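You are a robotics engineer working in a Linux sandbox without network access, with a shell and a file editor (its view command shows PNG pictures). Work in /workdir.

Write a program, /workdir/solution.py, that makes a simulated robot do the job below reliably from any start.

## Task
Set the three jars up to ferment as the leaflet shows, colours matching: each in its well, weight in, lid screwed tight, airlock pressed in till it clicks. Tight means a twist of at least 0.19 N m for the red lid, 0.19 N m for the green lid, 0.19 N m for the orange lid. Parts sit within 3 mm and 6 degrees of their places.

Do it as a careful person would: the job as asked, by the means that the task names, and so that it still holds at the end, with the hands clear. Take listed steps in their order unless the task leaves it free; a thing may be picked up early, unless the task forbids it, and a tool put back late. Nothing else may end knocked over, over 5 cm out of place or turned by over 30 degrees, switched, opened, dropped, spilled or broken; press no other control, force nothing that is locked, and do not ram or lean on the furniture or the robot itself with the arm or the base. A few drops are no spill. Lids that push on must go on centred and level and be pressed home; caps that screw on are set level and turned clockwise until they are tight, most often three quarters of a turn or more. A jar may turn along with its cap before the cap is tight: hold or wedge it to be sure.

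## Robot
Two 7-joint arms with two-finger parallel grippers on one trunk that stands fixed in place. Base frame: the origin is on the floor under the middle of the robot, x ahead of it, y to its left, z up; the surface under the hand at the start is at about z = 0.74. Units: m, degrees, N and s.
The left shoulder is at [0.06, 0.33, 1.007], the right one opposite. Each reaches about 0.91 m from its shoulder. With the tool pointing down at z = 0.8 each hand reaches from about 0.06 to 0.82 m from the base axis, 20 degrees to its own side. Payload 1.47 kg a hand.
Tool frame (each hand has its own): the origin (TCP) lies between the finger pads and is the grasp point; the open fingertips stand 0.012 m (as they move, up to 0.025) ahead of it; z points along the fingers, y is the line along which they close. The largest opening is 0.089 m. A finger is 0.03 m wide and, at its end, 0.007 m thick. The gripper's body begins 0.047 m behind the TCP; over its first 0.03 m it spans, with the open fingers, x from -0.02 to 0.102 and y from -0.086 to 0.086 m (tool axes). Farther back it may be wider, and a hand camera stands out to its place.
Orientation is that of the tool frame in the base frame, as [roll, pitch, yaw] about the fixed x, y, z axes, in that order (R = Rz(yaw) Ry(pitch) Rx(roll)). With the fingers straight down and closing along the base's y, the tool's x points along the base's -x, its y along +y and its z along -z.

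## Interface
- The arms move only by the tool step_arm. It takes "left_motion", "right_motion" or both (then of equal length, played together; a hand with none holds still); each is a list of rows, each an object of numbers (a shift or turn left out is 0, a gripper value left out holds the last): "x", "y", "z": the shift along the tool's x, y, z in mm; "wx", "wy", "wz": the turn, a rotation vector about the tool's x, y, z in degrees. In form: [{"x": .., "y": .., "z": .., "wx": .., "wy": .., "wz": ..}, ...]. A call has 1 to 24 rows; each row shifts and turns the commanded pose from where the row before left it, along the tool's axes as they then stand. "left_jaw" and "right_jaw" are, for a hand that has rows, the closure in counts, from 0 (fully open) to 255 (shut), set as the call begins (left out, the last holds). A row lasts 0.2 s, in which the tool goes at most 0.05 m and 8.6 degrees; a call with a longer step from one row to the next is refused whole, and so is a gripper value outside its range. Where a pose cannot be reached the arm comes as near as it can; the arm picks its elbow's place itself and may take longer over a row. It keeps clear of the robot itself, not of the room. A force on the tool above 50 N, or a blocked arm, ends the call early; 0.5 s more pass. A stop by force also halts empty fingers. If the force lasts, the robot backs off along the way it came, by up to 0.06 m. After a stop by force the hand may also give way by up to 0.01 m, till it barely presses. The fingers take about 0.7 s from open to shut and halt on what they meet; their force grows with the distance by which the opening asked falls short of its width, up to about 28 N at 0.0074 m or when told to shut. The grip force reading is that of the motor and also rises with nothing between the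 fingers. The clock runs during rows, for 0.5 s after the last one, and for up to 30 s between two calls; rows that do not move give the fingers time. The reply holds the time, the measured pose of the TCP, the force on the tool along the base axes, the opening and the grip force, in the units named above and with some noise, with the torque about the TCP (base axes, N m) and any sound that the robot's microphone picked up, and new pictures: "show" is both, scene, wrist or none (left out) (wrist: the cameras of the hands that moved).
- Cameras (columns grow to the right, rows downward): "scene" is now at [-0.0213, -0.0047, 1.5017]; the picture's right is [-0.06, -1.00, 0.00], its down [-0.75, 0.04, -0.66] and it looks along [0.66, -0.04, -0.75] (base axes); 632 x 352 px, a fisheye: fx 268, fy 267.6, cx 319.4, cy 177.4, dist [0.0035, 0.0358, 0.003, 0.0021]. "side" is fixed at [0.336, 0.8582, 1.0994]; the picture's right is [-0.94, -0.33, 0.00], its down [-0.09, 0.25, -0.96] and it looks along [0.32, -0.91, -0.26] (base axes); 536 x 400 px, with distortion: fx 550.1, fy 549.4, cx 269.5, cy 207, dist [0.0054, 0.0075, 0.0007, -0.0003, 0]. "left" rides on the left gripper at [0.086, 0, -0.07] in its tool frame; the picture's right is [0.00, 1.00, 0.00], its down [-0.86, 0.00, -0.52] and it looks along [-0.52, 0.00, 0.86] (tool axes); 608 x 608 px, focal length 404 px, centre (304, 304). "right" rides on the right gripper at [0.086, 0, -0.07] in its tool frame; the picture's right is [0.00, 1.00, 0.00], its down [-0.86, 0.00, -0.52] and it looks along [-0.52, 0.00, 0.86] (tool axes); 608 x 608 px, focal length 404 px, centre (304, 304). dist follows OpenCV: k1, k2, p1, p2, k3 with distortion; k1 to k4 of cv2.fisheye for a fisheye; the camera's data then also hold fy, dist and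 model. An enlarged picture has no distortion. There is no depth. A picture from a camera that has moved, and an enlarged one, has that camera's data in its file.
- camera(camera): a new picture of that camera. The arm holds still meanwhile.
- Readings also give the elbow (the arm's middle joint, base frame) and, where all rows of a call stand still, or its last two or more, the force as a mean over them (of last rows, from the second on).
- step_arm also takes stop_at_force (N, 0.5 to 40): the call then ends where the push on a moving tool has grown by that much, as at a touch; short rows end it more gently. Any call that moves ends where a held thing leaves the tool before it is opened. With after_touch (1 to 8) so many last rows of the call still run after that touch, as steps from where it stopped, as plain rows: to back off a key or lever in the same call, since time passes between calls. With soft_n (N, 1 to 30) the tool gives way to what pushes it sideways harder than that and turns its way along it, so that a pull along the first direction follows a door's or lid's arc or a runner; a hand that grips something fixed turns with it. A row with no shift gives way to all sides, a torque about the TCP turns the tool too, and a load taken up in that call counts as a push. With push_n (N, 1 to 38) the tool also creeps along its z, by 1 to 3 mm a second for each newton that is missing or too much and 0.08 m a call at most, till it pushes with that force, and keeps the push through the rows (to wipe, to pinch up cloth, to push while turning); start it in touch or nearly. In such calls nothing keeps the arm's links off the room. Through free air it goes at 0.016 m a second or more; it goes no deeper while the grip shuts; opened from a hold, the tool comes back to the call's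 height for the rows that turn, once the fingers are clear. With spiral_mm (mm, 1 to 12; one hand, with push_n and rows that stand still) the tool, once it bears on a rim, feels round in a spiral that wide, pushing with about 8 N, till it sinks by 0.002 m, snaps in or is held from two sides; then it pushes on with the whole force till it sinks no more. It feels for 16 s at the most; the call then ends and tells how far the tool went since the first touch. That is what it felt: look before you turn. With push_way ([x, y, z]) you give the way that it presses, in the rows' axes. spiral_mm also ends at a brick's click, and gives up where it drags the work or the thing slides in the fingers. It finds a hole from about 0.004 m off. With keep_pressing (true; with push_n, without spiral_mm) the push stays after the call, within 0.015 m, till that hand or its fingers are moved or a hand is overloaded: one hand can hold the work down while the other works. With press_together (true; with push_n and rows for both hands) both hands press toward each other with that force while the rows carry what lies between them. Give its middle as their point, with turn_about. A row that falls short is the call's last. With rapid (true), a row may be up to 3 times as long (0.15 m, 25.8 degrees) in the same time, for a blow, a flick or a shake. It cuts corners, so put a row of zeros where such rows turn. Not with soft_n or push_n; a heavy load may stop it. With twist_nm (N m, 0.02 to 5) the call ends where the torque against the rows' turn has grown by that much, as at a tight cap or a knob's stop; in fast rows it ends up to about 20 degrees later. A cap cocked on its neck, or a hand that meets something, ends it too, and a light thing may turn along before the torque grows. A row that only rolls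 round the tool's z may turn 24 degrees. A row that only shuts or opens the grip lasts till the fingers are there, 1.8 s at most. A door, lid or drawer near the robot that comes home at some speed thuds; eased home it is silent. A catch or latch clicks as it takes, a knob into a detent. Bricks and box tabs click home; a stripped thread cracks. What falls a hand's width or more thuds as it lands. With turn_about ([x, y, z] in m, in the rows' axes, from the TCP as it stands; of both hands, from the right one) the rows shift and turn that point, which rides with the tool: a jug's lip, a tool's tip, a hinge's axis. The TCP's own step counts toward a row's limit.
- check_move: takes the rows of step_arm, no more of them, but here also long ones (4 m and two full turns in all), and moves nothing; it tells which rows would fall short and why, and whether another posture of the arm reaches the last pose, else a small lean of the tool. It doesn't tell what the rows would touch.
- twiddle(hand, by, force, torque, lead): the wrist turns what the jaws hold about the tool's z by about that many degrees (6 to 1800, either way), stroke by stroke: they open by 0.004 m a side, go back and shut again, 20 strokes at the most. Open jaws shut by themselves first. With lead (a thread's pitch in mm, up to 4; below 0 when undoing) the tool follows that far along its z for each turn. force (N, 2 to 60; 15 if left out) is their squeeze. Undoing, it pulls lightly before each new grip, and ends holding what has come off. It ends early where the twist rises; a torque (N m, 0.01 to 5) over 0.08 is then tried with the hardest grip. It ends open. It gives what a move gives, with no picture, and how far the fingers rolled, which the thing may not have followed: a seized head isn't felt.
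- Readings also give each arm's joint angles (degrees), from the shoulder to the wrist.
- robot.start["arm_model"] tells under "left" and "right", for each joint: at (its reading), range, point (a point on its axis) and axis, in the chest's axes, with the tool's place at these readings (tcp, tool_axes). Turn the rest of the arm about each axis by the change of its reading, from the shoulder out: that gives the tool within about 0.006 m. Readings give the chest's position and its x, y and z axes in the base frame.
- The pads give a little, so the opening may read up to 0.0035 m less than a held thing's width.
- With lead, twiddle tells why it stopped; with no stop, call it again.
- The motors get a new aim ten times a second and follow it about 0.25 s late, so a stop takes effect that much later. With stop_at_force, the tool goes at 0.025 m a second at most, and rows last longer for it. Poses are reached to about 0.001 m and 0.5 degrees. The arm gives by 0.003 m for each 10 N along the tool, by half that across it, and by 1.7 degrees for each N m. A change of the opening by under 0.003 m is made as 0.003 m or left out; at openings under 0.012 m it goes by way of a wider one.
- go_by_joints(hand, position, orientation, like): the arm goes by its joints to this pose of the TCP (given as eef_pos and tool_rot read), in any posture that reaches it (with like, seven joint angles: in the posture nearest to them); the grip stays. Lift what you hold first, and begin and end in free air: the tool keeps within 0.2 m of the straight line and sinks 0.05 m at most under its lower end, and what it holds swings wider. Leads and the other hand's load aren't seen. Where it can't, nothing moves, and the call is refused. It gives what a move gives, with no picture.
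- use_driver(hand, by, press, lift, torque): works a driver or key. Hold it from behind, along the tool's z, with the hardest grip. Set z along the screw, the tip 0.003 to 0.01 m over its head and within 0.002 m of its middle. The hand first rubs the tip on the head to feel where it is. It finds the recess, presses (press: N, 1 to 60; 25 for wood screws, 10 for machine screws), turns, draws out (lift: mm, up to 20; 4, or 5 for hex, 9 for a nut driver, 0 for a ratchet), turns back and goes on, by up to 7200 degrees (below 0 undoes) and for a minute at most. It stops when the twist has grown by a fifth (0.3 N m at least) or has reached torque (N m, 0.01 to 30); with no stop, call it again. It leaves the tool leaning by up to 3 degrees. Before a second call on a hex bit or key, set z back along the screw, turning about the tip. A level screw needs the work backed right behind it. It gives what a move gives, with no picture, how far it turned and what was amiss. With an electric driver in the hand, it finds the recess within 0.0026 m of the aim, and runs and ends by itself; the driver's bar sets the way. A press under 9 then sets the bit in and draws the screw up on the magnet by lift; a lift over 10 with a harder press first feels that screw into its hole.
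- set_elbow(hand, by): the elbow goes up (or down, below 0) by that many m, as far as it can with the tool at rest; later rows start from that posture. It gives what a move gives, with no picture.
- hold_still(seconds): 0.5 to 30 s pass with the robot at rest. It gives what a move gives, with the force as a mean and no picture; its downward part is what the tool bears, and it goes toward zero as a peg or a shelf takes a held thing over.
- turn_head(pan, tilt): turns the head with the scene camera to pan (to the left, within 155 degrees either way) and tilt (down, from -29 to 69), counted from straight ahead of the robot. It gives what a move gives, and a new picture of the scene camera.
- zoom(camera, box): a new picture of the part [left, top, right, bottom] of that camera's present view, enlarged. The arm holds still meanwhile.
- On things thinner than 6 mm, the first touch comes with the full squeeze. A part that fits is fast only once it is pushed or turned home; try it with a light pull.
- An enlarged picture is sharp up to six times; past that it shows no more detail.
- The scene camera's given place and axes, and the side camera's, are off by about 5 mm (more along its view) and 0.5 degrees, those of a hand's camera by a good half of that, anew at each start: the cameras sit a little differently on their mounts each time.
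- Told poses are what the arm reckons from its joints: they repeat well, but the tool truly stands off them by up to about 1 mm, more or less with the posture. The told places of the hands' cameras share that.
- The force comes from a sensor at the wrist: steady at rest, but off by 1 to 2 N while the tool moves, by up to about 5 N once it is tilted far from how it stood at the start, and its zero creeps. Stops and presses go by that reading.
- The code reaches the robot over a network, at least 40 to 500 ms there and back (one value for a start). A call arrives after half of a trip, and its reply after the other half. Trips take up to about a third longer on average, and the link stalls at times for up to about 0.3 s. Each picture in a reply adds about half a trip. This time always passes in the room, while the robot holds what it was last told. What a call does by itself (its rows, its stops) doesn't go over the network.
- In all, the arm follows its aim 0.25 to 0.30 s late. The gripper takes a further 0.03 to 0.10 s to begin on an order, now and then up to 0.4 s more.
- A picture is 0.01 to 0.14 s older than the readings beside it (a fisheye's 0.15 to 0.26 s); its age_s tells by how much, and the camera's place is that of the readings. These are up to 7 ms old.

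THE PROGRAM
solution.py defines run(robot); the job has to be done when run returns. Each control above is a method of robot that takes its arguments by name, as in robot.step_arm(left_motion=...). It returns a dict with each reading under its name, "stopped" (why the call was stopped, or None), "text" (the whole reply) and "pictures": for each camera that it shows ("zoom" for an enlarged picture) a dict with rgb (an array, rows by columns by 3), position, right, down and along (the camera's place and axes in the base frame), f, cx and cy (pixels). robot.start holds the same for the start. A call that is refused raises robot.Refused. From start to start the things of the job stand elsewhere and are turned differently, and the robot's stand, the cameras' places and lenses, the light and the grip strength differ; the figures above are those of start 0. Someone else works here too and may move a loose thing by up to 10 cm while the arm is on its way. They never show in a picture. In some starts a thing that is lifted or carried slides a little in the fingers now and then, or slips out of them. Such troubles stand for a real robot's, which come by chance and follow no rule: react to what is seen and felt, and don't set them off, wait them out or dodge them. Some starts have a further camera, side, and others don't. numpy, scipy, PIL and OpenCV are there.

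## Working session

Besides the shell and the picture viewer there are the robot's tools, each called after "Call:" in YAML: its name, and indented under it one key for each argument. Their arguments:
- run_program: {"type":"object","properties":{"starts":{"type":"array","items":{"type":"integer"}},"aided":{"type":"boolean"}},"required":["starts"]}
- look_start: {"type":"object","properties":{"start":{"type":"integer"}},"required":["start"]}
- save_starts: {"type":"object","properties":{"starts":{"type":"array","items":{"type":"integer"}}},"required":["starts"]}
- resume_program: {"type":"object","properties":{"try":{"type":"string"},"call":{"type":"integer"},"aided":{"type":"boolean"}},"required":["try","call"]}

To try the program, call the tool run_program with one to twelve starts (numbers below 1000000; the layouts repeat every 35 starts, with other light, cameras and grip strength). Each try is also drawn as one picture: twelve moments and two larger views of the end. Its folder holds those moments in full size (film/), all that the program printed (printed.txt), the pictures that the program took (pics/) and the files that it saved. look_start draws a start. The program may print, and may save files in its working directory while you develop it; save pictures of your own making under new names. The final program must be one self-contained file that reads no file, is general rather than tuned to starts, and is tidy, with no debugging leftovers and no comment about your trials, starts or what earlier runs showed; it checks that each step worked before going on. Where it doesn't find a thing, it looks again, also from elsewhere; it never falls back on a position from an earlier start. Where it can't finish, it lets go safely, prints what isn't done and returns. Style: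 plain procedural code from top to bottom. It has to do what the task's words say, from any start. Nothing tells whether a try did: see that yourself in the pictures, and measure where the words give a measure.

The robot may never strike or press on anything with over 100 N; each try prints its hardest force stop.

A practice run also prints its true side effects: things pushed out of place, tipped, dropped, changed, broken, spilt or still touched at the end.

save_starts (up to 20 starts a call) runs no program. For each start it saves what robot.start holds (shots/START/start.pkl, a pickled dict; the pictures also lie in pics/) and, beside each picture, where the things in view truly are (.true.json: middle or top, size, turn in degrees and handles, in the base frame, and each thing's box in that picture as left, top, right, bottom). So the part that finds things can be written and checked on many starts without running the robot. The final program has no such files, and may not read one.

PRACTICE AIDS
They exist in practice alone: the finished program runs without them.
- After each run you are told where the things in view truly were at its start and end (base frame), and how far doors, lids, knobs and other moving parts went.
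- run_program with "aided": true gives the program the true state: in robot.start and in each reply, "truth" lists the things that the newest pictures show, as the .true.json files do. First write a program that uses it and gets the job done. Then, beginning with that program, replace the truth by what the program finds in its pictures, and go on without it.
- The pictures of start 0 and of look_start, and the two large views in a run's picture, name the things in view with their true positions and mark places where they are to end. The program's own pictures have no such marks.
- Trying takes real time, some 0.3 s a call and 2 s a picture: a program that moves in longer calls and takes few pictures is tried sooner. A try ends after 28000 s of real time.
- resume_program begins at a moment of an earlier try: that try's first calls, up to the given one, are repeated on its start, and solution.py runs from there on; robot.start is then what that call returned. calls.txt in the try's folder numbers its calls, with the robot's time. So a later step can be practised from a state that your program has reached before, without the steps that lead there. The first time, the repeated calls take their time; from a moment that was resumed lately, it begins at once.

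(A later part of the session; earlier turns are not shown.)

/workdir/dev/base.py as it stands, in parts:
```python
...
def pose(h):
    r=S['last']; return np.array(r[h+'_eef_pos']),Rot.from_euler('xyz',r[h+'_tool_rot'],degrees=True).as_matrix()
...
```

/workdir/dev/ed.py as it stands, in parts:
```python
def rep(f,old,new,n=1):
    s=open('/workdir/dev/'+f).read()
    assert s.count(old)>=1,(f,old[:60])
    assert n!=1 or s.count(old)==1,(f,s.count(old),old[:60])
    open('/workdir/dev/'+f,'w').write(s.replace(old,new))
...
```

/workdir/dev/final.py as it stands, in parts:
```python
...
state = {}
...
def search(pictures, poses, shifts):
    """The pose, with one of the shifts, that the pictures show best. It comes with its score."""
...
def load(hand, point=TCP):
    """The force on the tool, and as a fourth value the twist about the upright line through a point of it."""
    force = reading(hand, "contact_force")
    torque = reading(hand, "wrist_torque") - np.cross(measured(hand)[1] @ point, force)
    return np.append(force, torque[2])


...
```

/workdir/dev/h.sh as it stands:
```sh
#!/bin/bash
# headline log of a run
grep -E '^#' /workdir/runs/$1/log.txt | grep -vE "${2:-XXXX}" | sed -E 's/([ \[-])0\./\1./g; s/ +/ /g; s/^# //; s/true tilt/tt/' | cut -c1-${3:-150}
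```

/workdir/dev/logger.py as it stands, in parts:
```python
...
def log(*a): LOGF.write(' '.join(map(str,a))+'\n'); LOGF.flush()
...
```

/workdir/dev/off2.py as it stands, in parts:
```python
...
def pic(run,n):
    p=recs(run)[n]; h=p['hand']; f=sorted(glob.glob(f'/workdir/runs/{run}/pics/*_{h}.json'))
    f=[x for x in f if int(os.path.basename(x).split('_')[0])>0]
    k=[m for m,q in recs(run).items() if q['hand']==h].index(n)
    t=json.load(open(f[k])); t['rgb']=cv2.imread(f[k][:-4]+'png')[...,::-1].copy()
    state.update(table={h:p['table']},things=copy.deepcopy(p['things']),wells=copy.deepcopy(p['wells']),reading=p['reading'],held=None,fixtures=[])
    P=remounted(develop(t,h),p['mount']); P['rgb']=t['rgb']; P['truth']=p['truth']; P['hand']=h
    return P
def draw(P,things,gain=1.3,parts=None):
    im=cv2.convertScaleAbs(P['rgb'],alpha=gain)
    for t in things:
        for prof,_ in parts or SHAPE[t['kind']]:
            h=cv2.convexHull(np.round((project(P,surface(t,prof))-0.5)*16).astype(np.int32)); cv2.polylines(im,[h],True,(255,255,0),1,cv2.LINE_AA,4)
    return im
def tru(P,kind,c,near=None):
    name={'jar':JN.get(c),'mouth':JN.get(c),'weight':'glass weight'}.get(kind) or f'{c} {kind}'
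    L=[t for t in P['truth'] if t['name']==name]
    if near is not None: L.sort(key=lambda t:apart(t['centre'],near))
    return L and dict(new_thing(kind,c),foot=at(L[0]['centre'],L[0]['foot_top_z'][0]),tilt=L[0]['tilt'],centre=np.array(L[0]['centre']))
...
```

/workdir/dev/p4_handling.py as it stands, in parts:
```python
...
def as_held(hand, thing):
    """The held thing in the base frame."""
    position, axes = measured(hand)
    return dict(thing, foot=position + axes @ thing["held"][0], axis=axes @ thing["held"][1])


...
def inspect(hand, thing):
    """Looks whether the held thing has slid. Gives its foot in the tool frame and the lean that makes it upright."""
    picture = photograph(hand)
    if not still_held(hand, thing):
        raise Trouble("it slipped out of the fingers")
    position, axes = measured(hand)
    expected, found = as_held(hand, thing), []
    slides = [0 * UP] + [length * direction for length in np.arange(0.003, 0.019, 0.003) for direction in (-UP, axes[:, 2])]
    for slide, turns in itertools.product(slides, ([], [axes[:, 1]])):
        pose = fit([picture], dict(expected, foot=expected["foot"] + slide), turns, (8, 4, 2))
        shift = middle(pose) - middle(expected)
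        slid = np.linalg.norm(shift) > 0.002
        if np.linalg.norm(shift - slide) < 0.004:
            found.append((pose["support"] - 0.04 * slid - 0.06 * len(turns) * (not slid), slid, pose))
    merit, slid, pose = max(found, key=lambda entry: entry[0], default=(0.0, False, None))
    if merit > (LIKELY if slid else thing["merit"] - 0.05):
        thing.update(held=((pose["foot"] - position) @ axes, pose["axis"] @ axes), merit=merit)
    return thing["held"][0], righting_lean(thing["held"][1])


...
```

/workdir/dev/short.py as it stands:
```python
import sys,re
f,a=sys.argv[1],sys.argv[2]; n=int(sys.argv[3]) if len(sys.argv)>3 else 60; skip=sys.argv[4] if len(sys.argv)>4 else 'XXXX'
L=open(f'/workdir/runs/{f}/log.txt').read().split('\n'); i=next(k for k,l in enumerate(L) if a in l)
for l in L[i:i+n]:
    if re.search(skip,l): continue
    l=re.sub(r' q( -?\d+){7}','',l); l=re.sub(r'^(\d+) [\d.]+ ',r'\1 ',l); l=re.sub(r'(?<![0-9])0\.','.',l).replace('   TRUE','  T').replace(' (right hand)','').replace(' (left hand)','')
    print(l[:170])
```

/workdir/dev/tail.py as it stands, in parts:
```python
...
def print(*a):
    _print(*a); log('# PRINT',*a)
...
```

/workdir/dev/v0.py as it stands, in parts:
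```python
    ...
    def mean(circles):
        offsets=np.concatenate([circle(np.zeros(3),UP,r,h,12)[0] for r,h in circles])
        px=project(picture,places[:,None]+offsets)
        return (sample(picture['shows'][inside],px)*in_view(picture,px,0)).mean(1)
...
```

```bash
cd /workdir; python3 dev/short.py 016_start0 "1 " 80 "PIC|refind|0\.06, |0\.047"
```

```text
1 r .7089 -.1623 .8616 | -179.8 .6 14.3 F .3 -1.3 -.4 T .02 .01 -.01 g .0167
2 hold_still
3 r .7086 -.1614 .8632 | -179.8 .6 14.3 F .2 -1.3 -1.0 T .01 -.01 .0 g .0167
4 r .7087 -.1621 .8654 | -179.8 .6 14.3 F .5 -1.3 -.8 T .02 .04 -.01 g .0167
5 r .7088 -.1619 .8673 | -179.8 .6 14.3 F .3 -1.5 -.8 T .05 .02 .0 g .0167
6 r .7088 -.1621 .8693 | -179.8 .6 14.3 F .3 -1.3 -1.3 T .03 .04 .0 g .0167
7 r .7092 -.1619 .8716 | 179.6 .7 14.3 F .6 -1.4 -.2 T .06 .04 .01 g .0167
8 r .7091 -.1619 .874 | 179.6 .7 14.3 F .7 -.8 -.3 T .09 .09 .0 g .0167
9 r .709 -.1621 .8763 | -179.9 .6 14.3 F .4 -.4 -.2 T .07 .06 .0 g .0167
10 r .7085 -.1617 .9062 | -179.8 .7 14.3 F .1 .0 -.9 T .01 .02 .01 g .0167
11 r .6401 -.1812 .9072 | -179.7 -11.7 14.3 F .1 -.4 -.3 T .07 .0 .01 g .0167
# CHECK small opening [ .7093 -.1629  .748 ] [-.4  2.2]
  T carrot jar [.709, -.163, .802] -134.0 0 [.748, .856]
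  T glass weight [.709, -.161, .829] 115.0 0 [.818, .84]
13 r .7091 -.1617 .9078 | 180.0 .2 14.4 F .3 -.5 -.7 T .09 .04 .01 g .0
14 r .7095 -.1611 .8643 | 180.0 .2 14.4 F .3 -.5 .3 T .08 .04 .0 g .0 stopped in row 16: the force on the tool changed by as much as was asked; 
15 r .712 -.1627 .8642 | 180.0 .2 14.4 F .2 -.9 1.3 T .04 .02 .0 g .0
16 r .7118 -.1625 .8788 | 180.0 .2 14.5 F .3 -.6 -.2 T .1 .04 -.01 g .0
17 r .7117 -.1629 .9058 | 180.0 .2 14.4 F .4 -.3 .1 T .06 .05 -.01 g .0
18 r .6401 -.1813 .9068 | -180.0 -12.1 14.4 F .0 -.5 -.5 T .09 -.02 .01 g .0
# CHECK drag to (.002, 0) [ .7091 -.1629  .748 ] [-.9  2.6]
  T carrot jar [.709, -.163, .802] -134.0 0 [.748, .856]
  T glass weight [.709, -.16, .829] 115.0 0 [.818, .84]
20 r .7087 -.1612 .9067 | 179.8 .2 14.5 F .1 -.5 -.3 T .09 .01 -.01 g .0
21 r .7091 -.161 .8643 | 179.8 .2 14.5 F -.5 -.7 2.9 T .12 .0 .02 g .0 stopped in row 15: the force on the tool changed by as much as was asked; 
22 r .709 -.1631 .8642 | 179.8 .1 14.5 F .7 -.5 1.3 T .12 .06 .01 g .0
23 r .709 -.163 .8801 | 179.8 .1 14.5 F .3 -.4 -.1 T .07 .05 .0 g .0
24 r .7095 -.1631 .9055 | 179.8 .1 14.5 F .3 -.6 .3 T .1 .04 .01 g .0
25 r .6402 -.1811 .9072 | 179.9 -12.2 14.6 F .8 -.4 -.1 T .07 .1 .02 g .0
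# CHECK drag to (0, 0) [ .7088 -.163   .748 ] [-1.1  2.5]
  T carrot jar [.709, -.163, .802] -134.0 0 [.748, .856]
  T glass weight [.708, -.16, .829] 115.0 0 [.818, .84]
27 r .7075 -.1613 .9057 | -179.9 -.1 14.7 F .6 -.7 .8 T .11 .05 .01 g .0
28 r .7077 -.1602 .8642 | -180.0 -.2 14.7 F .0 -.4 .5 T .07 .01 .0 g .0 stopped in row 15: the force on the tool changed by as much as was asked; 
29 r .7087 -.1656 .8643 | -180.0 -.2 14.6 F .4 -.4 .0 T .08 .05 .0 g .0
30 r .7093 -.1658 .8808 | 180.0 -.3 14.7 F .3 -.4 -.1 T .07 .04 -.01 g .0
31 r .7096 -.1655 .9062 | 180.0 .0 14.1 F .4 -.2 .5 T .04 .05 -.01 g .0
32 r .6404 -.1809 .9073 | -179.8 -11.9 14.4 F .2 -.7 -.1 T .11 .01 .02 g .0
# CHECK drag to (0, -.003) [ .7092 -.1628  .748 ] [-1.  2.]
  T carrot jar [.709, -.163, .802] -134.0 0 [.748, .856]
  T glass weight [.708, -.161, .829] 115.0 0 [.818, .84]
34 r .7086 -.16 .9057 | -179.9 .1 14.4 F .9 -.5 .1 T .07 .11 -.01 g .0
35 r .7084 -.1597 .8643 | -179.9 -.1 14.4 F .4 -.5 .3 T .09 .07 .0 g .0 stopped in row 15: the force on the tool changed by as much as was asked; 
36 r .7096 -.1624 .8641 | -179.9 -.1 14.4 F .3 -.6 -.1 T .11 .04 .0 g .0
37 r .7093 -.1626 .88 | -179.9 -.1 14.5 F .5 -.4 .0 T .08 .06 .0 g .0
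38 r .7096 -.1617 .9067 | -179.9 -.2 14.4 F .4 -.4 .3 T .07 .05 .0 g .0
39 r .6404 -.1803 .907 | 179.9 -11.7 14.4 F .5 .0 .1 T .02 .07 .0 g .0
# CHECK drag to (0, 0) [ .7092 -.163   .748 ] [-1.   2.1]
  T carrot jar [.709, -.163, .802] -134.0 0 [.748, .856]
  T glass weight [.708, -.161, .829] 115.0 0 [.818, .84]
```

```bash
cd /workdir; cat > dev/wrel2.py <<'E'
import sys,re,glob,numpy as np
from scipy.spatial.transform import Rotation
np.set_printoptions(precision=1,suppress=True,sign=' ',floatmode='fixed')
num=lambda x:np.array([float(v) for v in re.search(r'\[(.*?)\]',x).group(1).split()])
A=[]
for run in sys.argv[1:]:
  for f in sorted(glob.glob(f'/workdir/runs/{run}*/log.txt')):
    L=open(f).read().split('\n')
    for i,l in enumerate(L):
        if l.startswith('# LOOK weight_is_in') and 'tilt' in l:
            j=i
            while j>0 and not L[j].startswith(('# inspect','# LOOK','# RECOVER')) or j==i: j-=1
            if not L[j].startswith('# inspect'): continue
            held=num(L[j])/1e3
            k=j
            while 'mouth' not in L[k]: k-=1
            calls=[x for x in L[j:i] if re.match(r'\d+ [\d.]+ [lr] ',x)]
            ref=[x for x in L[j:i] if 'refind' in x]
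            m0,m,w=num(L[k]),num(ref[0]),num(ref[1])
            p=calls[-4].split(); R=Rotation.from_euler('xyz',[float(v) for v in p[7:10]],degrees=True).as_matrix(); t=np.array([float(v) for v in p[3:6]])
            T=lambda v:(R.T@np.append(v[:2],0))[:2]*1e3
            foot=t+R@held; foot0=t+R@(held*[1,0,1])
            row=[T(w-m),T(m-m0),T(foot-m0),T(w-foot),T(w-foot0)]; A.append(row)
            print(f.split('/')[-2][:3],f.split('/')[-2][9:],l.split()[4][:3],p[2],held*1e3,'w-j',row[0],'j-j0',row[1],'foot-j0',row[2],'w-foot',row[3],'w-foot(y0)',row[4])
np.set_printoptions(precision=2); print(np.mean(A,0),np.std(A,0))
E
python3 dev/wrel2.py 013 014 015
```

```text
014 2 red l [-0.2 -0.5 42.7] w-j [-0.0  0.2] j-j0 [-0.8 -0.6] foot-j0 [-0.0 -0.5] w-foot [-0.8  0.1] w-foot(y0) [-0.8 -0.4]
014 2 gre r [-3.3 -0.9 41.6] w-j [-1.1  0.6] j-j0 [-0.9 -0.4] foot-j0 [-1.2 -0.1] w-foot [-0.9  0.3] w-foot(y0) [-0.9 -0.6]
014 2 ora r [-1.2  0.0 42.4] w-j [-0.4  1.2] j-j0 [-0.5 -0.2] foot-j0 [-0.6  1.0] w-foot [-0.3 -0.0] w-foot(y0) [-0.3 -0.0]
015 0 red l [-0.7  1.4 41.6] w-j [ 0.1 -0.1] j-j0 [ 0.1  0.3] foot-j0 [ 0.1 -0.3] w-foot [ 0.1  0.4] w-foot(y0) [ 0.1  1.8]
015 0 gre r [-1.6  0.2 40.5] w-j [ 0.4  0.3] j-j0 [ 0.3 -0.6] foot-j0 [ 0.7  0.4] w-foot [ 0.0 -0.8] w-foot(y0) [ 0.0 -0.6]
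015 0 ora r [-0.7  1.4 42.9] w-j [ 0.5 -2.0] j-j0 [-1.3  0.5] foot-j0 [-1.2  0.0] w-foot [ 0.5 -1.5] w-foot(y0) [ 0.5 -0.1]
015 10 red l [-0.7 -0.2 40.3] w-j [-0.9  0.7] j-j0 [-0.3 -0.4] foot-j0 [ 0.2  0.2] w-foot [-1.4  0.1] w-foot(y0) [-1.4 -0.1]
015 10 gre r [-1.5  0.9 42.0] w-j [-0.3 -0.8] j-j0 [-0.4 -0.9] foot-j0 [-0.8  0.8] w-foot [ 0.1 -2.5] w-foot(y0) [ 0.1 -1.6]
015 10 ora r [-0.5  0.3 41.7] w-j [ 0.5  0.4] j-j0 [ 0.0  0.4] foot-j0 [ 0.1  1.0] w-foot [ 0.4 -0.2] w-foot(y0) [ 0.4  0.1]
015 16 red l [-0.4 -0.6 42.2] w-j [-0.4  0.5] j-j0 [ 1.0  1.3] foot-j0 [ 0.4  0.6] w-foot [ 0.2  1.2] w-foot(y0) [ 0.2  0.6]
015 16 gre r [ 0.3 -0.2 41.7] w-j [ 0.7  1.0] j-j0 [ 0.3  0.4] foot-j0 [ 0.6  0.7] w-foot [ 0.5  0.7] w-foot(y0) [ 0.5  0.5]
015 16 ora r [ 0.2 -0.3 41.6] w-j [ 0.3  0.1] j-j0 [-0.2  0.8] foot-j0 [-0.1  0.3] w-foot [ 0.2  0.5] w-foot(y0) [ 0.2  0.2]
015 17 red l [-2.0  0.2 41.9] w-j [-0.1  0.5] j-j0 [-0.9  0.7] foot-j0 [-0.4 -0.3] w-foot [-0.6  1.5] w-foot(y0) [-0.6  1.7]
015 17 gre r [-1.9  0.2 41.0] w-j [ 0.4 -0.5] j-j0 [ 0.3 -0.6] foot-j0 [ 0.8 -0.3] w-foot [-0.1 -0.9] w-foot(y0) [-0.1 -0.7]
015 17 ora r [  0.2   0.0  41.4] w-j [ 0.2  0.3] j-j0 [-0.8 -0.4] foot-j0 [-0.2 -0.1] w-foot [-0.4 -0.1] w-foot(y0) [-0.4 -0.1]
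015 5 red l [  0.3   0.9  40.6] w-j [-0.2 -0.7] j-j0 [-0.4 -2.1] foot-j0 [ 0.5 -0.1] w-foot [-1.1 -2.7] w-foot(y0) [-1.1 -1.8]
015 5 gre r [-1.4 -0.3 40.8] w-j [ 0.3  1.5] j-j0 [ 0.0  0.0] foot-j0 [ 0.6  0.8] w-foot [-0.3  0.7] w-foot(y0) [-0.3  0.4]
015 5 ora r [-0.4 -0.5 41.9] w-j [ 0.1  1.8] j-j0 [-1.3 -0.3] foot-j0 [ 0.2  0.1] w-foot [-1.3  1.3] w-foot(y0) [-1.3  0.8]
015 9 red l [-1.8 -0.4 42.1] w-j [ 0.3 -0.4] j-j0 [-0.6 -0.3] foot-j0 [ 0.0 -0.7] w-foot [-0.4 -0.0] w-foot(y0) [-0.4 -0.4]
015 9 gre r [-1.7  1.3 40.8] w-j [ 0.4 -0.6] j-j0 [-0.3 -0.0] foot-j0 [ 0.4  0.5] w-foot [-0.3 -1.1] w-foot(y0) [-0.3  0.2]
015 9 ora r [-1.1  1.1 41.6] w-j [-0.5 -0.3] j-j0 [ 0.3  0.3] foot-j0 [ 0.4  0.5] w-foot [-0.6 -0.5] w-foot(y0) [-0.6  0.6]
[[ 0.01  0.18]
 [-0.30 -0.12]
 [ 0.02  0.21]
 [-0.31 -0.15]
 [-0.31  0.04]] [[ 0.48  0.85]
 [ 0.57  0.71]
 [ 0.56  0.48]
 [ 0.54  1.09]
 [ 0.54  0.86]]
```

```bash
cd /workdir; cat > dev/wdrift.py <<'E'
import sys,pickle,glob,numpy as np
for run in sys.argv[1:]:
  for f in sorted(glob.glob(f'/workdir/runs/{run}*/pics.pkl')):
    P=pickle.load(open(f,'rb')); D={}
    for p in P:
        T=p['truth'] or []
        for j in T:
            if j['name'].endswith(' jar'):
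                for w in T:
                    d=np.array(w['centre'])-j['centre']
                    if 'weight' in w['name'] and np.hypot(*d[:2])<0.01 and abs(w['centre'][2]-0.829)<0.002:
                        s='%d,%d'%tuple(np.round(d[:2]*1e3)); L=D.setdefault(j['name'],[])
                        if not L or L[-1][1]!=s: L.append((p['n'],s))
    print(f.split('/')[-2],P[-1]['n'],{k[:4]:' '.join(f'{n}:{s}' for n,s in v) for k,v in D.items()})
E
python3 dev/wdrift.py 014 015_start1 015_start9; for s in 10 17 5; do echo == $s; dev/h.sh 015_start$s | grep -B7 -A1 -E "does not go|no way|did not close" | cut -c1-140; done
```

```text
014_start2 435 {'beet': '116:0,0 297:-1,0 373:0,1 407:0,0', 'bean': '139:0,-1 229:-1,-1', 'carr': '161:0,-2 297:0,-1 373:0,-2'}
015_start10 634 {'beet': '183:-1,0 329:-2,1 533:-3,1 553:-3,0 634:-2,0', 'bean': '206:-1,1 403:0,1 580:-1,2 634:-1,1', 'carr': '242:1,0 472:1,1 553:1,0 634:1,1'}
015_start16 557 {'beet': '106:0,0 237:-2,-1 311:-1,-1 412:-2,0 446:-1,0 482:-1,-1', 'bean': '145:1,0 311:1,-1', 'carr': '167:0,0 237:1,0 311:0,0 482:0,1 538:0,0'}
015_start17 651 {'beet': '120:0,0 214:0,-1 369:-1,-1 437:-1,0', 'bean': '159:0,1 214:1,1 369:1,0 437:0,0 512:1,0 651:1,1', 'carr': '181:0,0 369:1,0 437:-1,-2 475:-1,-1'}
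015_start9 545 {'beet': '122:1,1 276:0,0 412:0,-1 451:0,0 476:0,-1', 'bean': '161:1,0 276:0,0 344:0,1 476:0,0', 'carr': '183:0,0 276:-1,0 344:0,0 412:-1,-1 510:-1,0 545:-1,-1'}
== 10
locate left True green jar [.6932 .2914 .74 ] tilt .0 sc .75 sup .60 err [ .2 -.6 . ] tt 0 z .74
grip green jar left off 3 lean 16 cost 0 direct
picked green jar [.6929 .2918 .74 ] tilt .0 sc .75 sup .60 err [-.1 -.2 . ] tt 0 z .74
inspect [-22.3 -. 75.3] lean 16.1 best .54 err [ .4 -.3 24.5] tt 1 z .765
inspect [-22.3 -. 75.3] lean 16.1 best .33 err [ 11.8 -13.6 26.6] tt 30 z .756
inspect [-22.3 -. 75.3] lean 16.1 best .48 err [ 13.5 -12. 26.9] tt 29 z .76
inspect [-22.3 -. 75.3] lean 16.1 best .36 err [ 14. -12.4 27.2] tt 29 z .761
PRINT The green jar: it does not go into its place.
RECOVER
== 17
inspect [-8.4 .4 26. ] lean 21.1 best .90 err [ .7 -.4 -.1] tt 0 z .86
tighten True [.18, .21, .25, .3] F [-1.9 -1.6 14.4]
LOOK lid_is_tight True red lid [.7243 .0441 .8443] tilt .2 sc .88 sup 1.00 err [.3 .1 .3] tt 0 z .844
LOOK lid_is_tight False green
locate right True green lid [ .6217 -.377 .74 ] tilt .0 sc .90 sup .86 err [.7 . . ] tt 0 z .74
grip green lid right off 155 lean 6 cost 15 direct
picked green lid [ .622 -.377 .74 ] tilt .0 sc .90 sup .86 err [1. . .] tt 0 z .74
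PRINT The green lid: there is no way to carry it.
RECOVER
--
locate right True orange airlock [ .7546 -.2939 .752 ] tilt .0 sc .61 sup .97 err [-.4 -.9 .5] tt 0 z .752
grip orange airlock right off 27 lean 20 cost 3 direct
picked orange airlock [ .7547 -.2934 .752 ] tilt .0 sc .61 sup .97 err [-.3 -.4 -.5] tt 0 z .752
inspect [-26.1 .1 69.1] lean 20.0 best .49 err [ .3 -.6 -1.8] tt 0 z .791
inspect [-26.7 .3 69.6] lean 20.0 best .53 err [-1.1 -.4 -1.8] tt 0 z .876
inspect [-31.4 .2 66.9] lean 23.9 best .58 err [-3.1 -.6 -1.5] tt 0 z .871
inspect [-31.6 .2 66.7] lean 23.9 best .62 err [-3.1 -.8 -.7] tt 4 z .869
PRINT The orange airlock: it does not go into its place.
RECOVER
== 5
grip green weight right off -10 lean 0 cost 1 direct
picked green weight [.562 .0882 .74 ] tilt .0 sc .86 sup 1.00 err [ . .2 -. ] tt 0 z .74
PRINT The green weight: it slipped out of the fingers.
RECOVER
LOOK weight_is_in False green
locate right True green weight [.5678 .0797 .74 ] tilt .0 sc .85 sup .98 err [-.2 -.3 -. ] tt 0 z .74
grip green weight right off -9 lean 0 cost 1 direct
PRINT The green weight: the fingers did not close on it.
RECOVER
```

```bash
cd /workdir; python3 dev/short.py 015_start10 "# picked green jar" 75 "refind" | awk 'NR<=14 || NR>=36' | cut -c1-165
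```

```text
# picked green jar [.6929 .2918 .74  ] tilt .0 sc .75 sup .60 err [-.1 -.2  . ] true tilt 0 z .74
58 l .693 .2927 .869 | 179.9 -16.0 -.2 F .1 .0 -4.0 T -.01 .0 -.01 g .062
  PIC 59 left
# inspect [-22.3  -.   75.3] lean 16.1 best .54 err [ .4 -.3 24.5] true tilt 1 z .765
60 l .7221 -.062 .8751 | -179.5 -16.4 -30.6 F -.6 -.8 3.4 T .05 -.02 .01 g .0612
  PIC 61 left
# inspect [-22.3  -.   75.3] lean 16.1 best .33 err [ 11.8 -13.6  26.6] true tilt 30 z .756
62 l .7227 -.0613 .8753 | -179.9 -16.4 -30.5 F -.6 -1.2 3.8 T .03 .07 .02 g .0612
63 l .7233 -.0613 .8759 | 179.8 -16.9 -30.4 F -.3 -1.6 -1.6 T -.29 -.03 -.01 g .06 stopped in row 4: the force on the tool changed by as much as was asked; 
64 l .7239 -.0583 .8794 | -180.0 -16.2 -30.4 F -.2 .2 -3.8 T -.1 -.09 -.01 g .06
  PIC 65 left
# inspect [-22.3  -.   75.3] lean 16.1 best .48 err [ 13.5 -12.   26.9] true tilt 29 z .76
66 l .7233 -.0616 .8802 | -179.9 -15.8 -30.5 F -.1 .4 -4.0 T -.12 -.08 -.02 g .06
67 l .7238 -.0629 .8755 | 179.9 -15.9 -30.5 F .1 -.7 -2.4 T -.12 -.06 -.01 g .06 stopped in row 5: the force on the tool changed by as much as was asked; 
88 l .7196 -.0607 .8807 | 180.0 -16.0 -30.5 F -.6 .0 -4.0 T -.06 -.12 .01 g .06
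89 l .7207 -.0615 .8763 | -179.9 -16.2 -30.5 F 1.1 .0 -2.2 T -.11 -.16 -.01 g .06 stopped in row 5: the force on the tool changed by as much as was asked; 
90 l .7195 -.0613 .8808 | 179.9 -16.0 -30.5 F -.3 .2 -3.9 T -.11 -.09 -.01 g .06
91 l .7234 -.0631 .8813 | 179.9 -16.1 -30.4 F -.6 -.1 -3.8 T -.06 -.11 .01 g .06
92 l .7243 -.0636 .875 | 179.9 -16.0 -30.5 F -.2 -.1 -2.1 T -.14 -.03 -.01 g .06 stopped in row 5: the force on the tool changed by as much as was asked; 
93 l .7234 -.0634 .8801 | 179.9 -16.1 -30.5 F .3 .1 -4.2 T -.12 -.03 -.02 g .06
94 l .7215 -.0576 .8793 | 179.9 -16.0 -30.5 F -.2 -.4 -4.1 T -.04 -.08 .01 g .06
95 l .7224 -.0585 .8769 | -180.0 -16.1 -30.5 F .5 -.1 -2.5 T -.14 -.08 -.02 g .06 stopped in row 4: the force on the tool changed by as much as was asked; 
96 l .7221 -.0572 .8822 | 179.9 -16.1 -30.4 F -.2 .2 -3.8 T -.11 -.08 -.01 g .06
# PRINT The green jar: it does not go into its place.
# RECOVER
97 l .722 -.0574 .8821 | 179.9 -16.1 -30.5 F -.3 .0 -3.8 T -.09 -.09 .0 g .06
98 l .722 -.0574 .8821 | 179.9 -16.1 -30.5 F -.1 .1 -3.9 T -.1 -.07 -.01 g .06
  PIC 99 left
# inspect [-22.3  -.   75.3] lean 16.1 best .33 err [ 13.5 -12.2  27.6] true tilt 29 z .762
100 l .5805 .1395 .8682 | 179.9 -16.3 -20.1 F -.2 -.3 -3.5 T -.04 -.08 .0 g .06
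101 l .5807 .1396 .8522 | 180.0 -16.3 -20.1 F .3 .1 -2.4 T -.11 -.12 -.01 g .06 stopped in row 5: the force on the tool changed by as much as was asked; 
102 l .5807 .1405 .8522 | -180.0 -16.2 -20.1 F .0 .2 -.2 T -.05 .0 -.02 g .0885
103 l .581 .1398 .9246 | 180.0 -16.3 -20.1 F -.2 .3 -.6 T -.06 -.04 -.01 g .0885
# put down green jar [.5804 .1397 .7737] tilt .2 sc .75 sup .60 err [ 37.3 -28.2  33.7] true tilt 0 z .74
104 l .5809 .1396 .9239 | 180.0 -16.2 -20.1 F -.3 .2 -.4 T -.05 -.04 -.01 g .0885
105 l .5809 .1396 .924 | 180.0 -16.2 -20.1 F -.1 .2 -.4 T -.05 -.02 -.01 g .0885
106 l .6619 -.0243 .9255 | -179.8 -11.9 -30.6 F .0 .2 -.2 T -.05 .01 -.01 g .0885
  PIC 107 left
# LOOK jar_is_set False green
108 l .5805 .139 .9235 | -179.9 -15.0 -20.2 F -.2 .1 -.3 T -.03 -.03 -.01 g .0885
  PIC 109 left
# locate left True green jar [.5434 .1672 .74  ] tilt .0 sc .73 sup .49 err [ .4 -.8  . ] true tilt 0 z .74
# grip green jar left off 4 lean 16 cost 0 direct
110 l .5437 .1667 .9062 | 179.9 -16.3 -14.7 F -.1 .1 -.4 T -.03 -.01 .0 g .0885
111 l .5433 .1678 .8876 | 179.9 -16.1 -14.9 F .0 .1 -.3 T -.02 .01 .0 g .0885
  PIC 112 left
113 l .5433 .1679 .8875 | 179.9 -16.1 -14.8 F .3 .0 -.4 T -.02 .04 -.01 g .0885
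114 l .5427 .1674 .8181 | 179.9 -16.1 -14.9 F -.1 .4 .1 T -.07 .0 -.01 g .0885
115 l .5424 .1678 .8182 | 179.9 -16.1 -15.4 F -1.1 -.5 .3 T -.13 .07 -.04 g .0625
# picked green jar [.5431 .1671 .74  ] tilt .0 sc .73 sup .49 err [ 1.1 -.9  . ] true tilt 0 z .74
116 l .5425 .1679 .8681 | 180.0 -16.1 -15.4 F .1 .3 -3.8 T -.05 .03 -.02 g .0625
  PIC 117 left
```

```bash
cd /workdir; cat > dev/t18.py <<'E'
exec(open('/workdir/dev/off2.py').read())
import re
from multiprocessing import Pool
def cases(run):
    out=[];n=None;key=None;k=0
    for l in open(f'/workdir/runs/{run}/log.txt'):
        if l.startswith('  PIC'): n=int(l.split()[1])
        elif l.startswith('# picked'): key=(l.split()[3],l.split()[2]);k=0
        elif l.startswith('# inspect'): out.append((run,n,key,k));k+=1
    return out
def one(c):
    run,n,key,k=c
    P=pic(run,n); h=P['hand']; t=state['things'][key]
    globals()['photograph']=lambda hand:P
    before=t['held'][0].copy(); t0=time.time(); t['merit']=0
    try: f,l=inspect(h,t)
    except Trouble as e: return f'{run[4:]} {n} {key} {e}',1,key[0],0
    a=as_held(h,t); T=tru(P,key[0],key[1],a['foot']); H={'jar':0.108,'weight':0.022,'lid':0.020,'airlock':0.083}[key[0]]
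    e=(a['foot']+a['axis']*H/2-T['centre'])*1e3 if T else np.zeros(3)
    return f"{run[4:]} {n} {key} #{k} merit {t['merit']:.2f} moved {np.round((f-before)*1e3,1)} err {np.round(e,1)} tilt {T and T['tilt']} {time.time()-t0:.1f}s",np.abs(e).max(),key[0]+(' '+key[1] if key[0]=='jar' else '')+str(min(k,1)),t['merit']
C=[c for r in sys.argv[1:] for d in sorted(glob.glob(f'/workdir/runs/{r}*')) for c in cases(os.path.basename(d))]
with Pool(os.cpu_count()) as p: R=p.map(one,C)
for s,e,k,m in R:
    if e>2.5 or m<0.35: print(s)
for k in sorted({r[2] for r in R}): print(k,np.round(sorted(r[3] for r in R if r[2]==k),2))
E
python3 - <<'E'
import sys; sys.path.insert(0,'/workdir/dev')
from ed import *
rep('/workdir/dev/p4_handling.py','np.arange(0.003, 0.019, 0.003)','np.arange(0.003, 0.031, 0.003)')
rep('/workdir/dev/p4_handling.py','held=((pose["foot"] - position) @ axes, pose["axis"] @ axes)','held=((pose["foot"] - position) @ axes * [1, 0, 1], pose["axis"] @ axes)')
E
cat dev/ed.py; nproc; time python3 dev/t18.py 014 015
```

```text
def rep(f,old,new,n=1):
    s=open('/workdir/dev/'+f).read()
    assert s.count(old)>=1,(f,old[:60])
    assert n!=1 or s.count(old)==1,(f,s.count(old),old[:60])
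    open('/workdir/dev/'+f,'w').write(s.replace(old,new))
def repdef(f,name,new):
    import re
    s=open('/workdir/dev/'+f).read()
    i=s.index(f'def {name}('); m=re.search(r'\n\n\n(?=\S)',s[i:]); j=i+m.start() if m else len(s.rstrip('\n'))
    open('/workdir/dev/'+f,'w').write(s[:i]+new.strip('\n')+s[j:])
2
start2 46 ('jar', 'orange') #1 merit 0.28 moved [ 0.8  0.2 -0.5] err [0.2 0.7 0.8] tilt 1 0.6s
start0 38 ('jar', 'orange') #1 merit 0.00 moved [0. 0. 0.] err [-0.7 -2.1 -0.2] tilt 0 0.5s
start10 41 ('jar', 'orange') #1 merit 0.29 moved [-0.2  0.7  0.9] err [-0.1 -0.7 -0. ] tilt 0 0.4s
start10 59 ('jar', 'green') #0 merit 0.00 moved [0. 0. 0.] err [ 0.4 -0.3 24.5] tilt 1 0.3s
start10 61 ('jar', 'green') #1 merit 0.00 moved [0. 0. 0.] err [ 11.8 -13.6  26.6] tilt 30 0.5s
start10 65 ('jar', 'green') #2 merit 0.00 moved [0. 0. 0.] err [ 13.5 -12.   26.9] tilt 29 0.5s
start10 78 ('jar', 'green') #3 merit 0.00 moved [0. 0. 0.] err [ 14.  -12.4  27.2] tilt 29 0.4s
start10 99 ('jar', 'green') #4 merit 0.00 moved [0. 0. 0.] err [ 13.5 -12.2  27.6] tilt 29 0.5s
start17 41 ('jar', 'orange') #0 merit 0.00 moved [0. 0. 0.] err [-4.2  0.8 -0.2] tilt 0 0.6s
start17 43 ('jar', 'orange') #1 merit 0.00 moved [0. 0. 0.] err [-4.1  1.4 -0.5] tilt 0 0.5s
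start17 47 ('jar', 'orange') #2 merit 0.00 moved [0. 0. 0.] err [-4.3  1.6  0.1] tilt 0 0.6s
start17 553 ('airlock', 'orange') #2 merit 0.52 moved [-4.6 -0.  -2.7] err [-3.1 -0.6 -1.5] tilt 0 0.4s
start17 566 ('airlock', 'orange') #3 merit 0.60 moved [-0.2  0.  -0.2] err [-3.1 -0.8 -0.7] tilt 4 0.5s
start9 50 ('jar', 'orange') #1 merit 0.00 moved [0. 0. 0.] err [ 1.   1.7 -0.3] tilt 0 0.5s
start9 425 ('airlock', 'red') #0 merit 0.67 moved [-1.   1.   0.3] err [-2.5 -0.4 -0.9] tilt 1 0.3s
start9 429 ('airlock', 'red') #1 merit 0.69 moved [ 0.5 -0.1 -0.6] err [ 1.1 -2.7 -0.6] tilt 1 0.4s
start9 488 ('airlock', 'green') #0 merit 0.77 moved [-0.2  1.5 -0.2] err [-1.  -2.5 -0.1] tilt 1 0.5s
start9 492 ('airlock', 'green') #1 merit 0.69 moved [-0.3 -0.6  0.6] err [ 1.  -2.6 -0.5] tilt 1 0.5s
start9 522 ('airlock', 'orange') #0 merit 0.62 moved [-0.1  1.1  0.2] err [-0.3 -2.9 -0. ] tilt 1 0.5s
start9 526 ('airlock', 'orange') #1 merit 0.64 moved [0.  0.5 0. ] err [ 0.1 -2.7  0.2] tilt 1 0.4s
airlock0 [0.44 0.49 0.55 0.6  0.62 0.62 0.62 0.67 0.69 0.73 0.73 0.74 0.74 0.77]
airlock1 [0.49 0.52 0.54 0.58 0.6  0.6  0.6  0.64 0.64 0.64 0.67 0.67 0.67 0.69 0.69 0.72 0.72 0.72 0.73 0.76 0.77 0.78]
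jar green0 [0.   0.52 0.53 0.54 0.56 0.57 0.57 0.64]
jar green1 [0.   0.   0.   0.   0.47 0.49 0.5  0.5  0.51 0.54 0.56]
jar orange0 [0.   0.42 0.44 0.48 0.5  0.54 0.68]
jar orange1 [0.   0.   0.   0.   0.28 0.29 0.43 0.59]
jar red0 [0.5  0.54 0.56 0.58 0.61 0.61 0.72]
jar red1 [0.37 0.48 0.5  0.5  0.51 0.54 0.57]
lid0 [0.52 0.65 0.67 0.68 0.68 0.7  0.73 0.84 0.87 0.87 0.88 0.88 0.89 0.9  0.91 0.94 0.94]
lid1 [0.42 0.63 0.67 0.72 0.77 0.78 0.79 0.82 0.82 0.86 0.86 0.87 0.87 0.88 0.88 0.9  0.9  0.9  0.91 0.91 0.93]
weight0 [0.68 0.69 0.7  0.7  0.71 0.71 0.71 0.71 0.72 0.73 0.73 0.73 0.73 0.74 0.74 0.74 0.74 0.74 0.74 0.74 0.76 0.76 0.76 0.76 0.76 0.79]
weight1 [0.44 0.47 0.49 0.5  0.53 0.57 0.58 0.59 0.59 0.59 0.59 0.59 0.62 0.62 0.62 0.62 0.64 0.64 0.68 0.71 0.72]Traceback (most recent call last):
  File "<stdin>", line 3, in <module>
  File "/workdir/dev/ed.py", line 2, in rep
    s=open('/workdir/dev/'+f).read()
      ~~~~^^^^^^^^^^^^^^^^^^^
FileNotFoundError: [Errno 2] No such file or directory: '/workdir/dev//workdir/dev/p4_handling.py'

real	0m44.373s
user	1m26.615s
sys	0m0.473s
```

```bash
cd /workdir; python3 - <<'E'
import sys; sys.path.insert(0,'/workdir/dev')
from ed import *
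rep('p4_handling.py','np.arange(0.003, 0.019, 0.003)','np.arange(0.003, 0.031, 0.003)')
rep('p4_handling.py','held=((pose["foot"] - position) @ axes, pose["axis"] @ axes)','held=((pose["foot"] - position) @ axes * [1, 0, 1], pose["axis"] @ axes)')
E
python3 dev/t18.py 014 015 | grep -v "^lid\|^weight"; cat > dev/t19.py <<'E'
exec(open('/workdir/dev/off2.py').read())
ims=[]
for run,n,key in (('015_start10',59,('jar','green')),('015_start17',41,('jar','orange')),('015_start17',43,('jar','orange')),('015_start0',38,('jar','orange')),('015_start17',553,('airlock','orange')),('015_start17',566,('airlock','orange'))):
    P=pic(run,n); t=state['things'][key]; ims.append(draw(P,[as_held(P['hand'],t)]))
im=np.vstack([np.hstack(ims[:3]),np.hstack(ims[3:])]); cv2.imwrite('/workdir/dev/m.png',cv2.resize(im,None,fx=0.8,fy=0.8,interpolation=cv2.INTER_AREA)[...,::-1])
E
python3 dev/t19.py
```

```text
start2 46 ('jar', 'orange') #1 merit 0.00 moved [0. 0. 0.] err [-0.   1.2 -0.1] tilt 1 0.8s
start0 38 ('jar', 'orange') #1 merit 0.00 moved [0. 0. 0.] err [-0.7 -2.1 -0.2] tilt 0 0.8s
start10 41 ('jar', 'orange') #1 merit 0.29 moved [-0.2  0.2  0.9] err [ 0.2 -0.3 -0. ] tilt 0 0.8s
start10 61 ('jar', 'green') #1 merit 0.00 moved [0. 0. 0.] err [ 11.8 -13.6  26.6] tilt 30 0.9s
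start10 65 ('jar', 'green') #2 merit 0.00 moved [0. 0. 0.] err [ 13.5 -12.   26.9] tilt 29 0.7s
start10 78 ('jar', 'green') #3 merit 0.00 moved [0. 0. 0.] err [ 14.  -12.4  27.2] tilt 29 0.7s
start10 99 ('jar', 'green') #4 merit 0.00 moved [0. 0. 0.] err [ 13.5 -12.2  27.6] tilt 29 0.7s
start17 41 ('jar', 'orange') #0 merit 0.00 moved [0. 0. 0.] err [-4.2  0.8 -0.2] tilt 0 0.7s
start17 43 ('jar', 'orange') #1 merit 0.00 moved [0. 0. 0.] err [-4.1  1.4 -0.5] tilt 0 0.8s
start17 47 ('jar', 'orange') #2 merit 0.00 moved [0. 0. 0.] err [-4.3  1.6  0.1] tilt 0 0.9s
start17 553 ('airlock', 'orange') #2 merit 0.52 moved [-4.6 -0.3 -2.7] err [-3.1 -0.4 -1.5] tilt 0 0.5s
start17 566 ('airlock', 'orange') #3 merit 0.60 moved [-0.2 -0.2 -0.2] err [-3.2 -0.6 -0.7] tilt 4 0.7s
start5 77 ('jar', 'red') #1 merit 0.37 moved [ 0.6 -0.1 -0.6] err [ 2.6  1.1 -0.2] tilt 0 0.8s
start9 50 ('jar', 'orange') #1 merit 0.00 moved [0. 0. 0.] err [ 1.   1.7 -0.3] tilt 0 0.8s
airlock0 [0.44 0.49 0.55 0.6  0.62 0.62 0.62 0.67 0.69 0.73 0.73 0.74 0.74 0.77]
airlock1 [0.49 0.52 0.54 0.58 0.6  0.6  0.6  0.64 0.64 0.64 0.67 0.67 0.67 0.69 0.69 0.72 0.72 0.72 0.73 0.76 0.77 0.78]
jar green0 [0.48 0.52 0.53 0.54 0.56 0.57 0.57 0.64]
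jar green1 [0.   0.   0.   0.   0.47 0.49 0.5  0.5  0.51 0.54 0.56]
jar orange0 [0.   0.42 0.44 0.48 0.5  0.54 0.68]
jar orange1 [0.   0.   0.   0.   0.   0.29 0.43 0.59]
jar red0 [0.5  0.54 0.56 0.58 0.61 0.61 0.72]
jar red1 [0.37 0.48 0.5  0.5  0.51 0.54 0.57]
```

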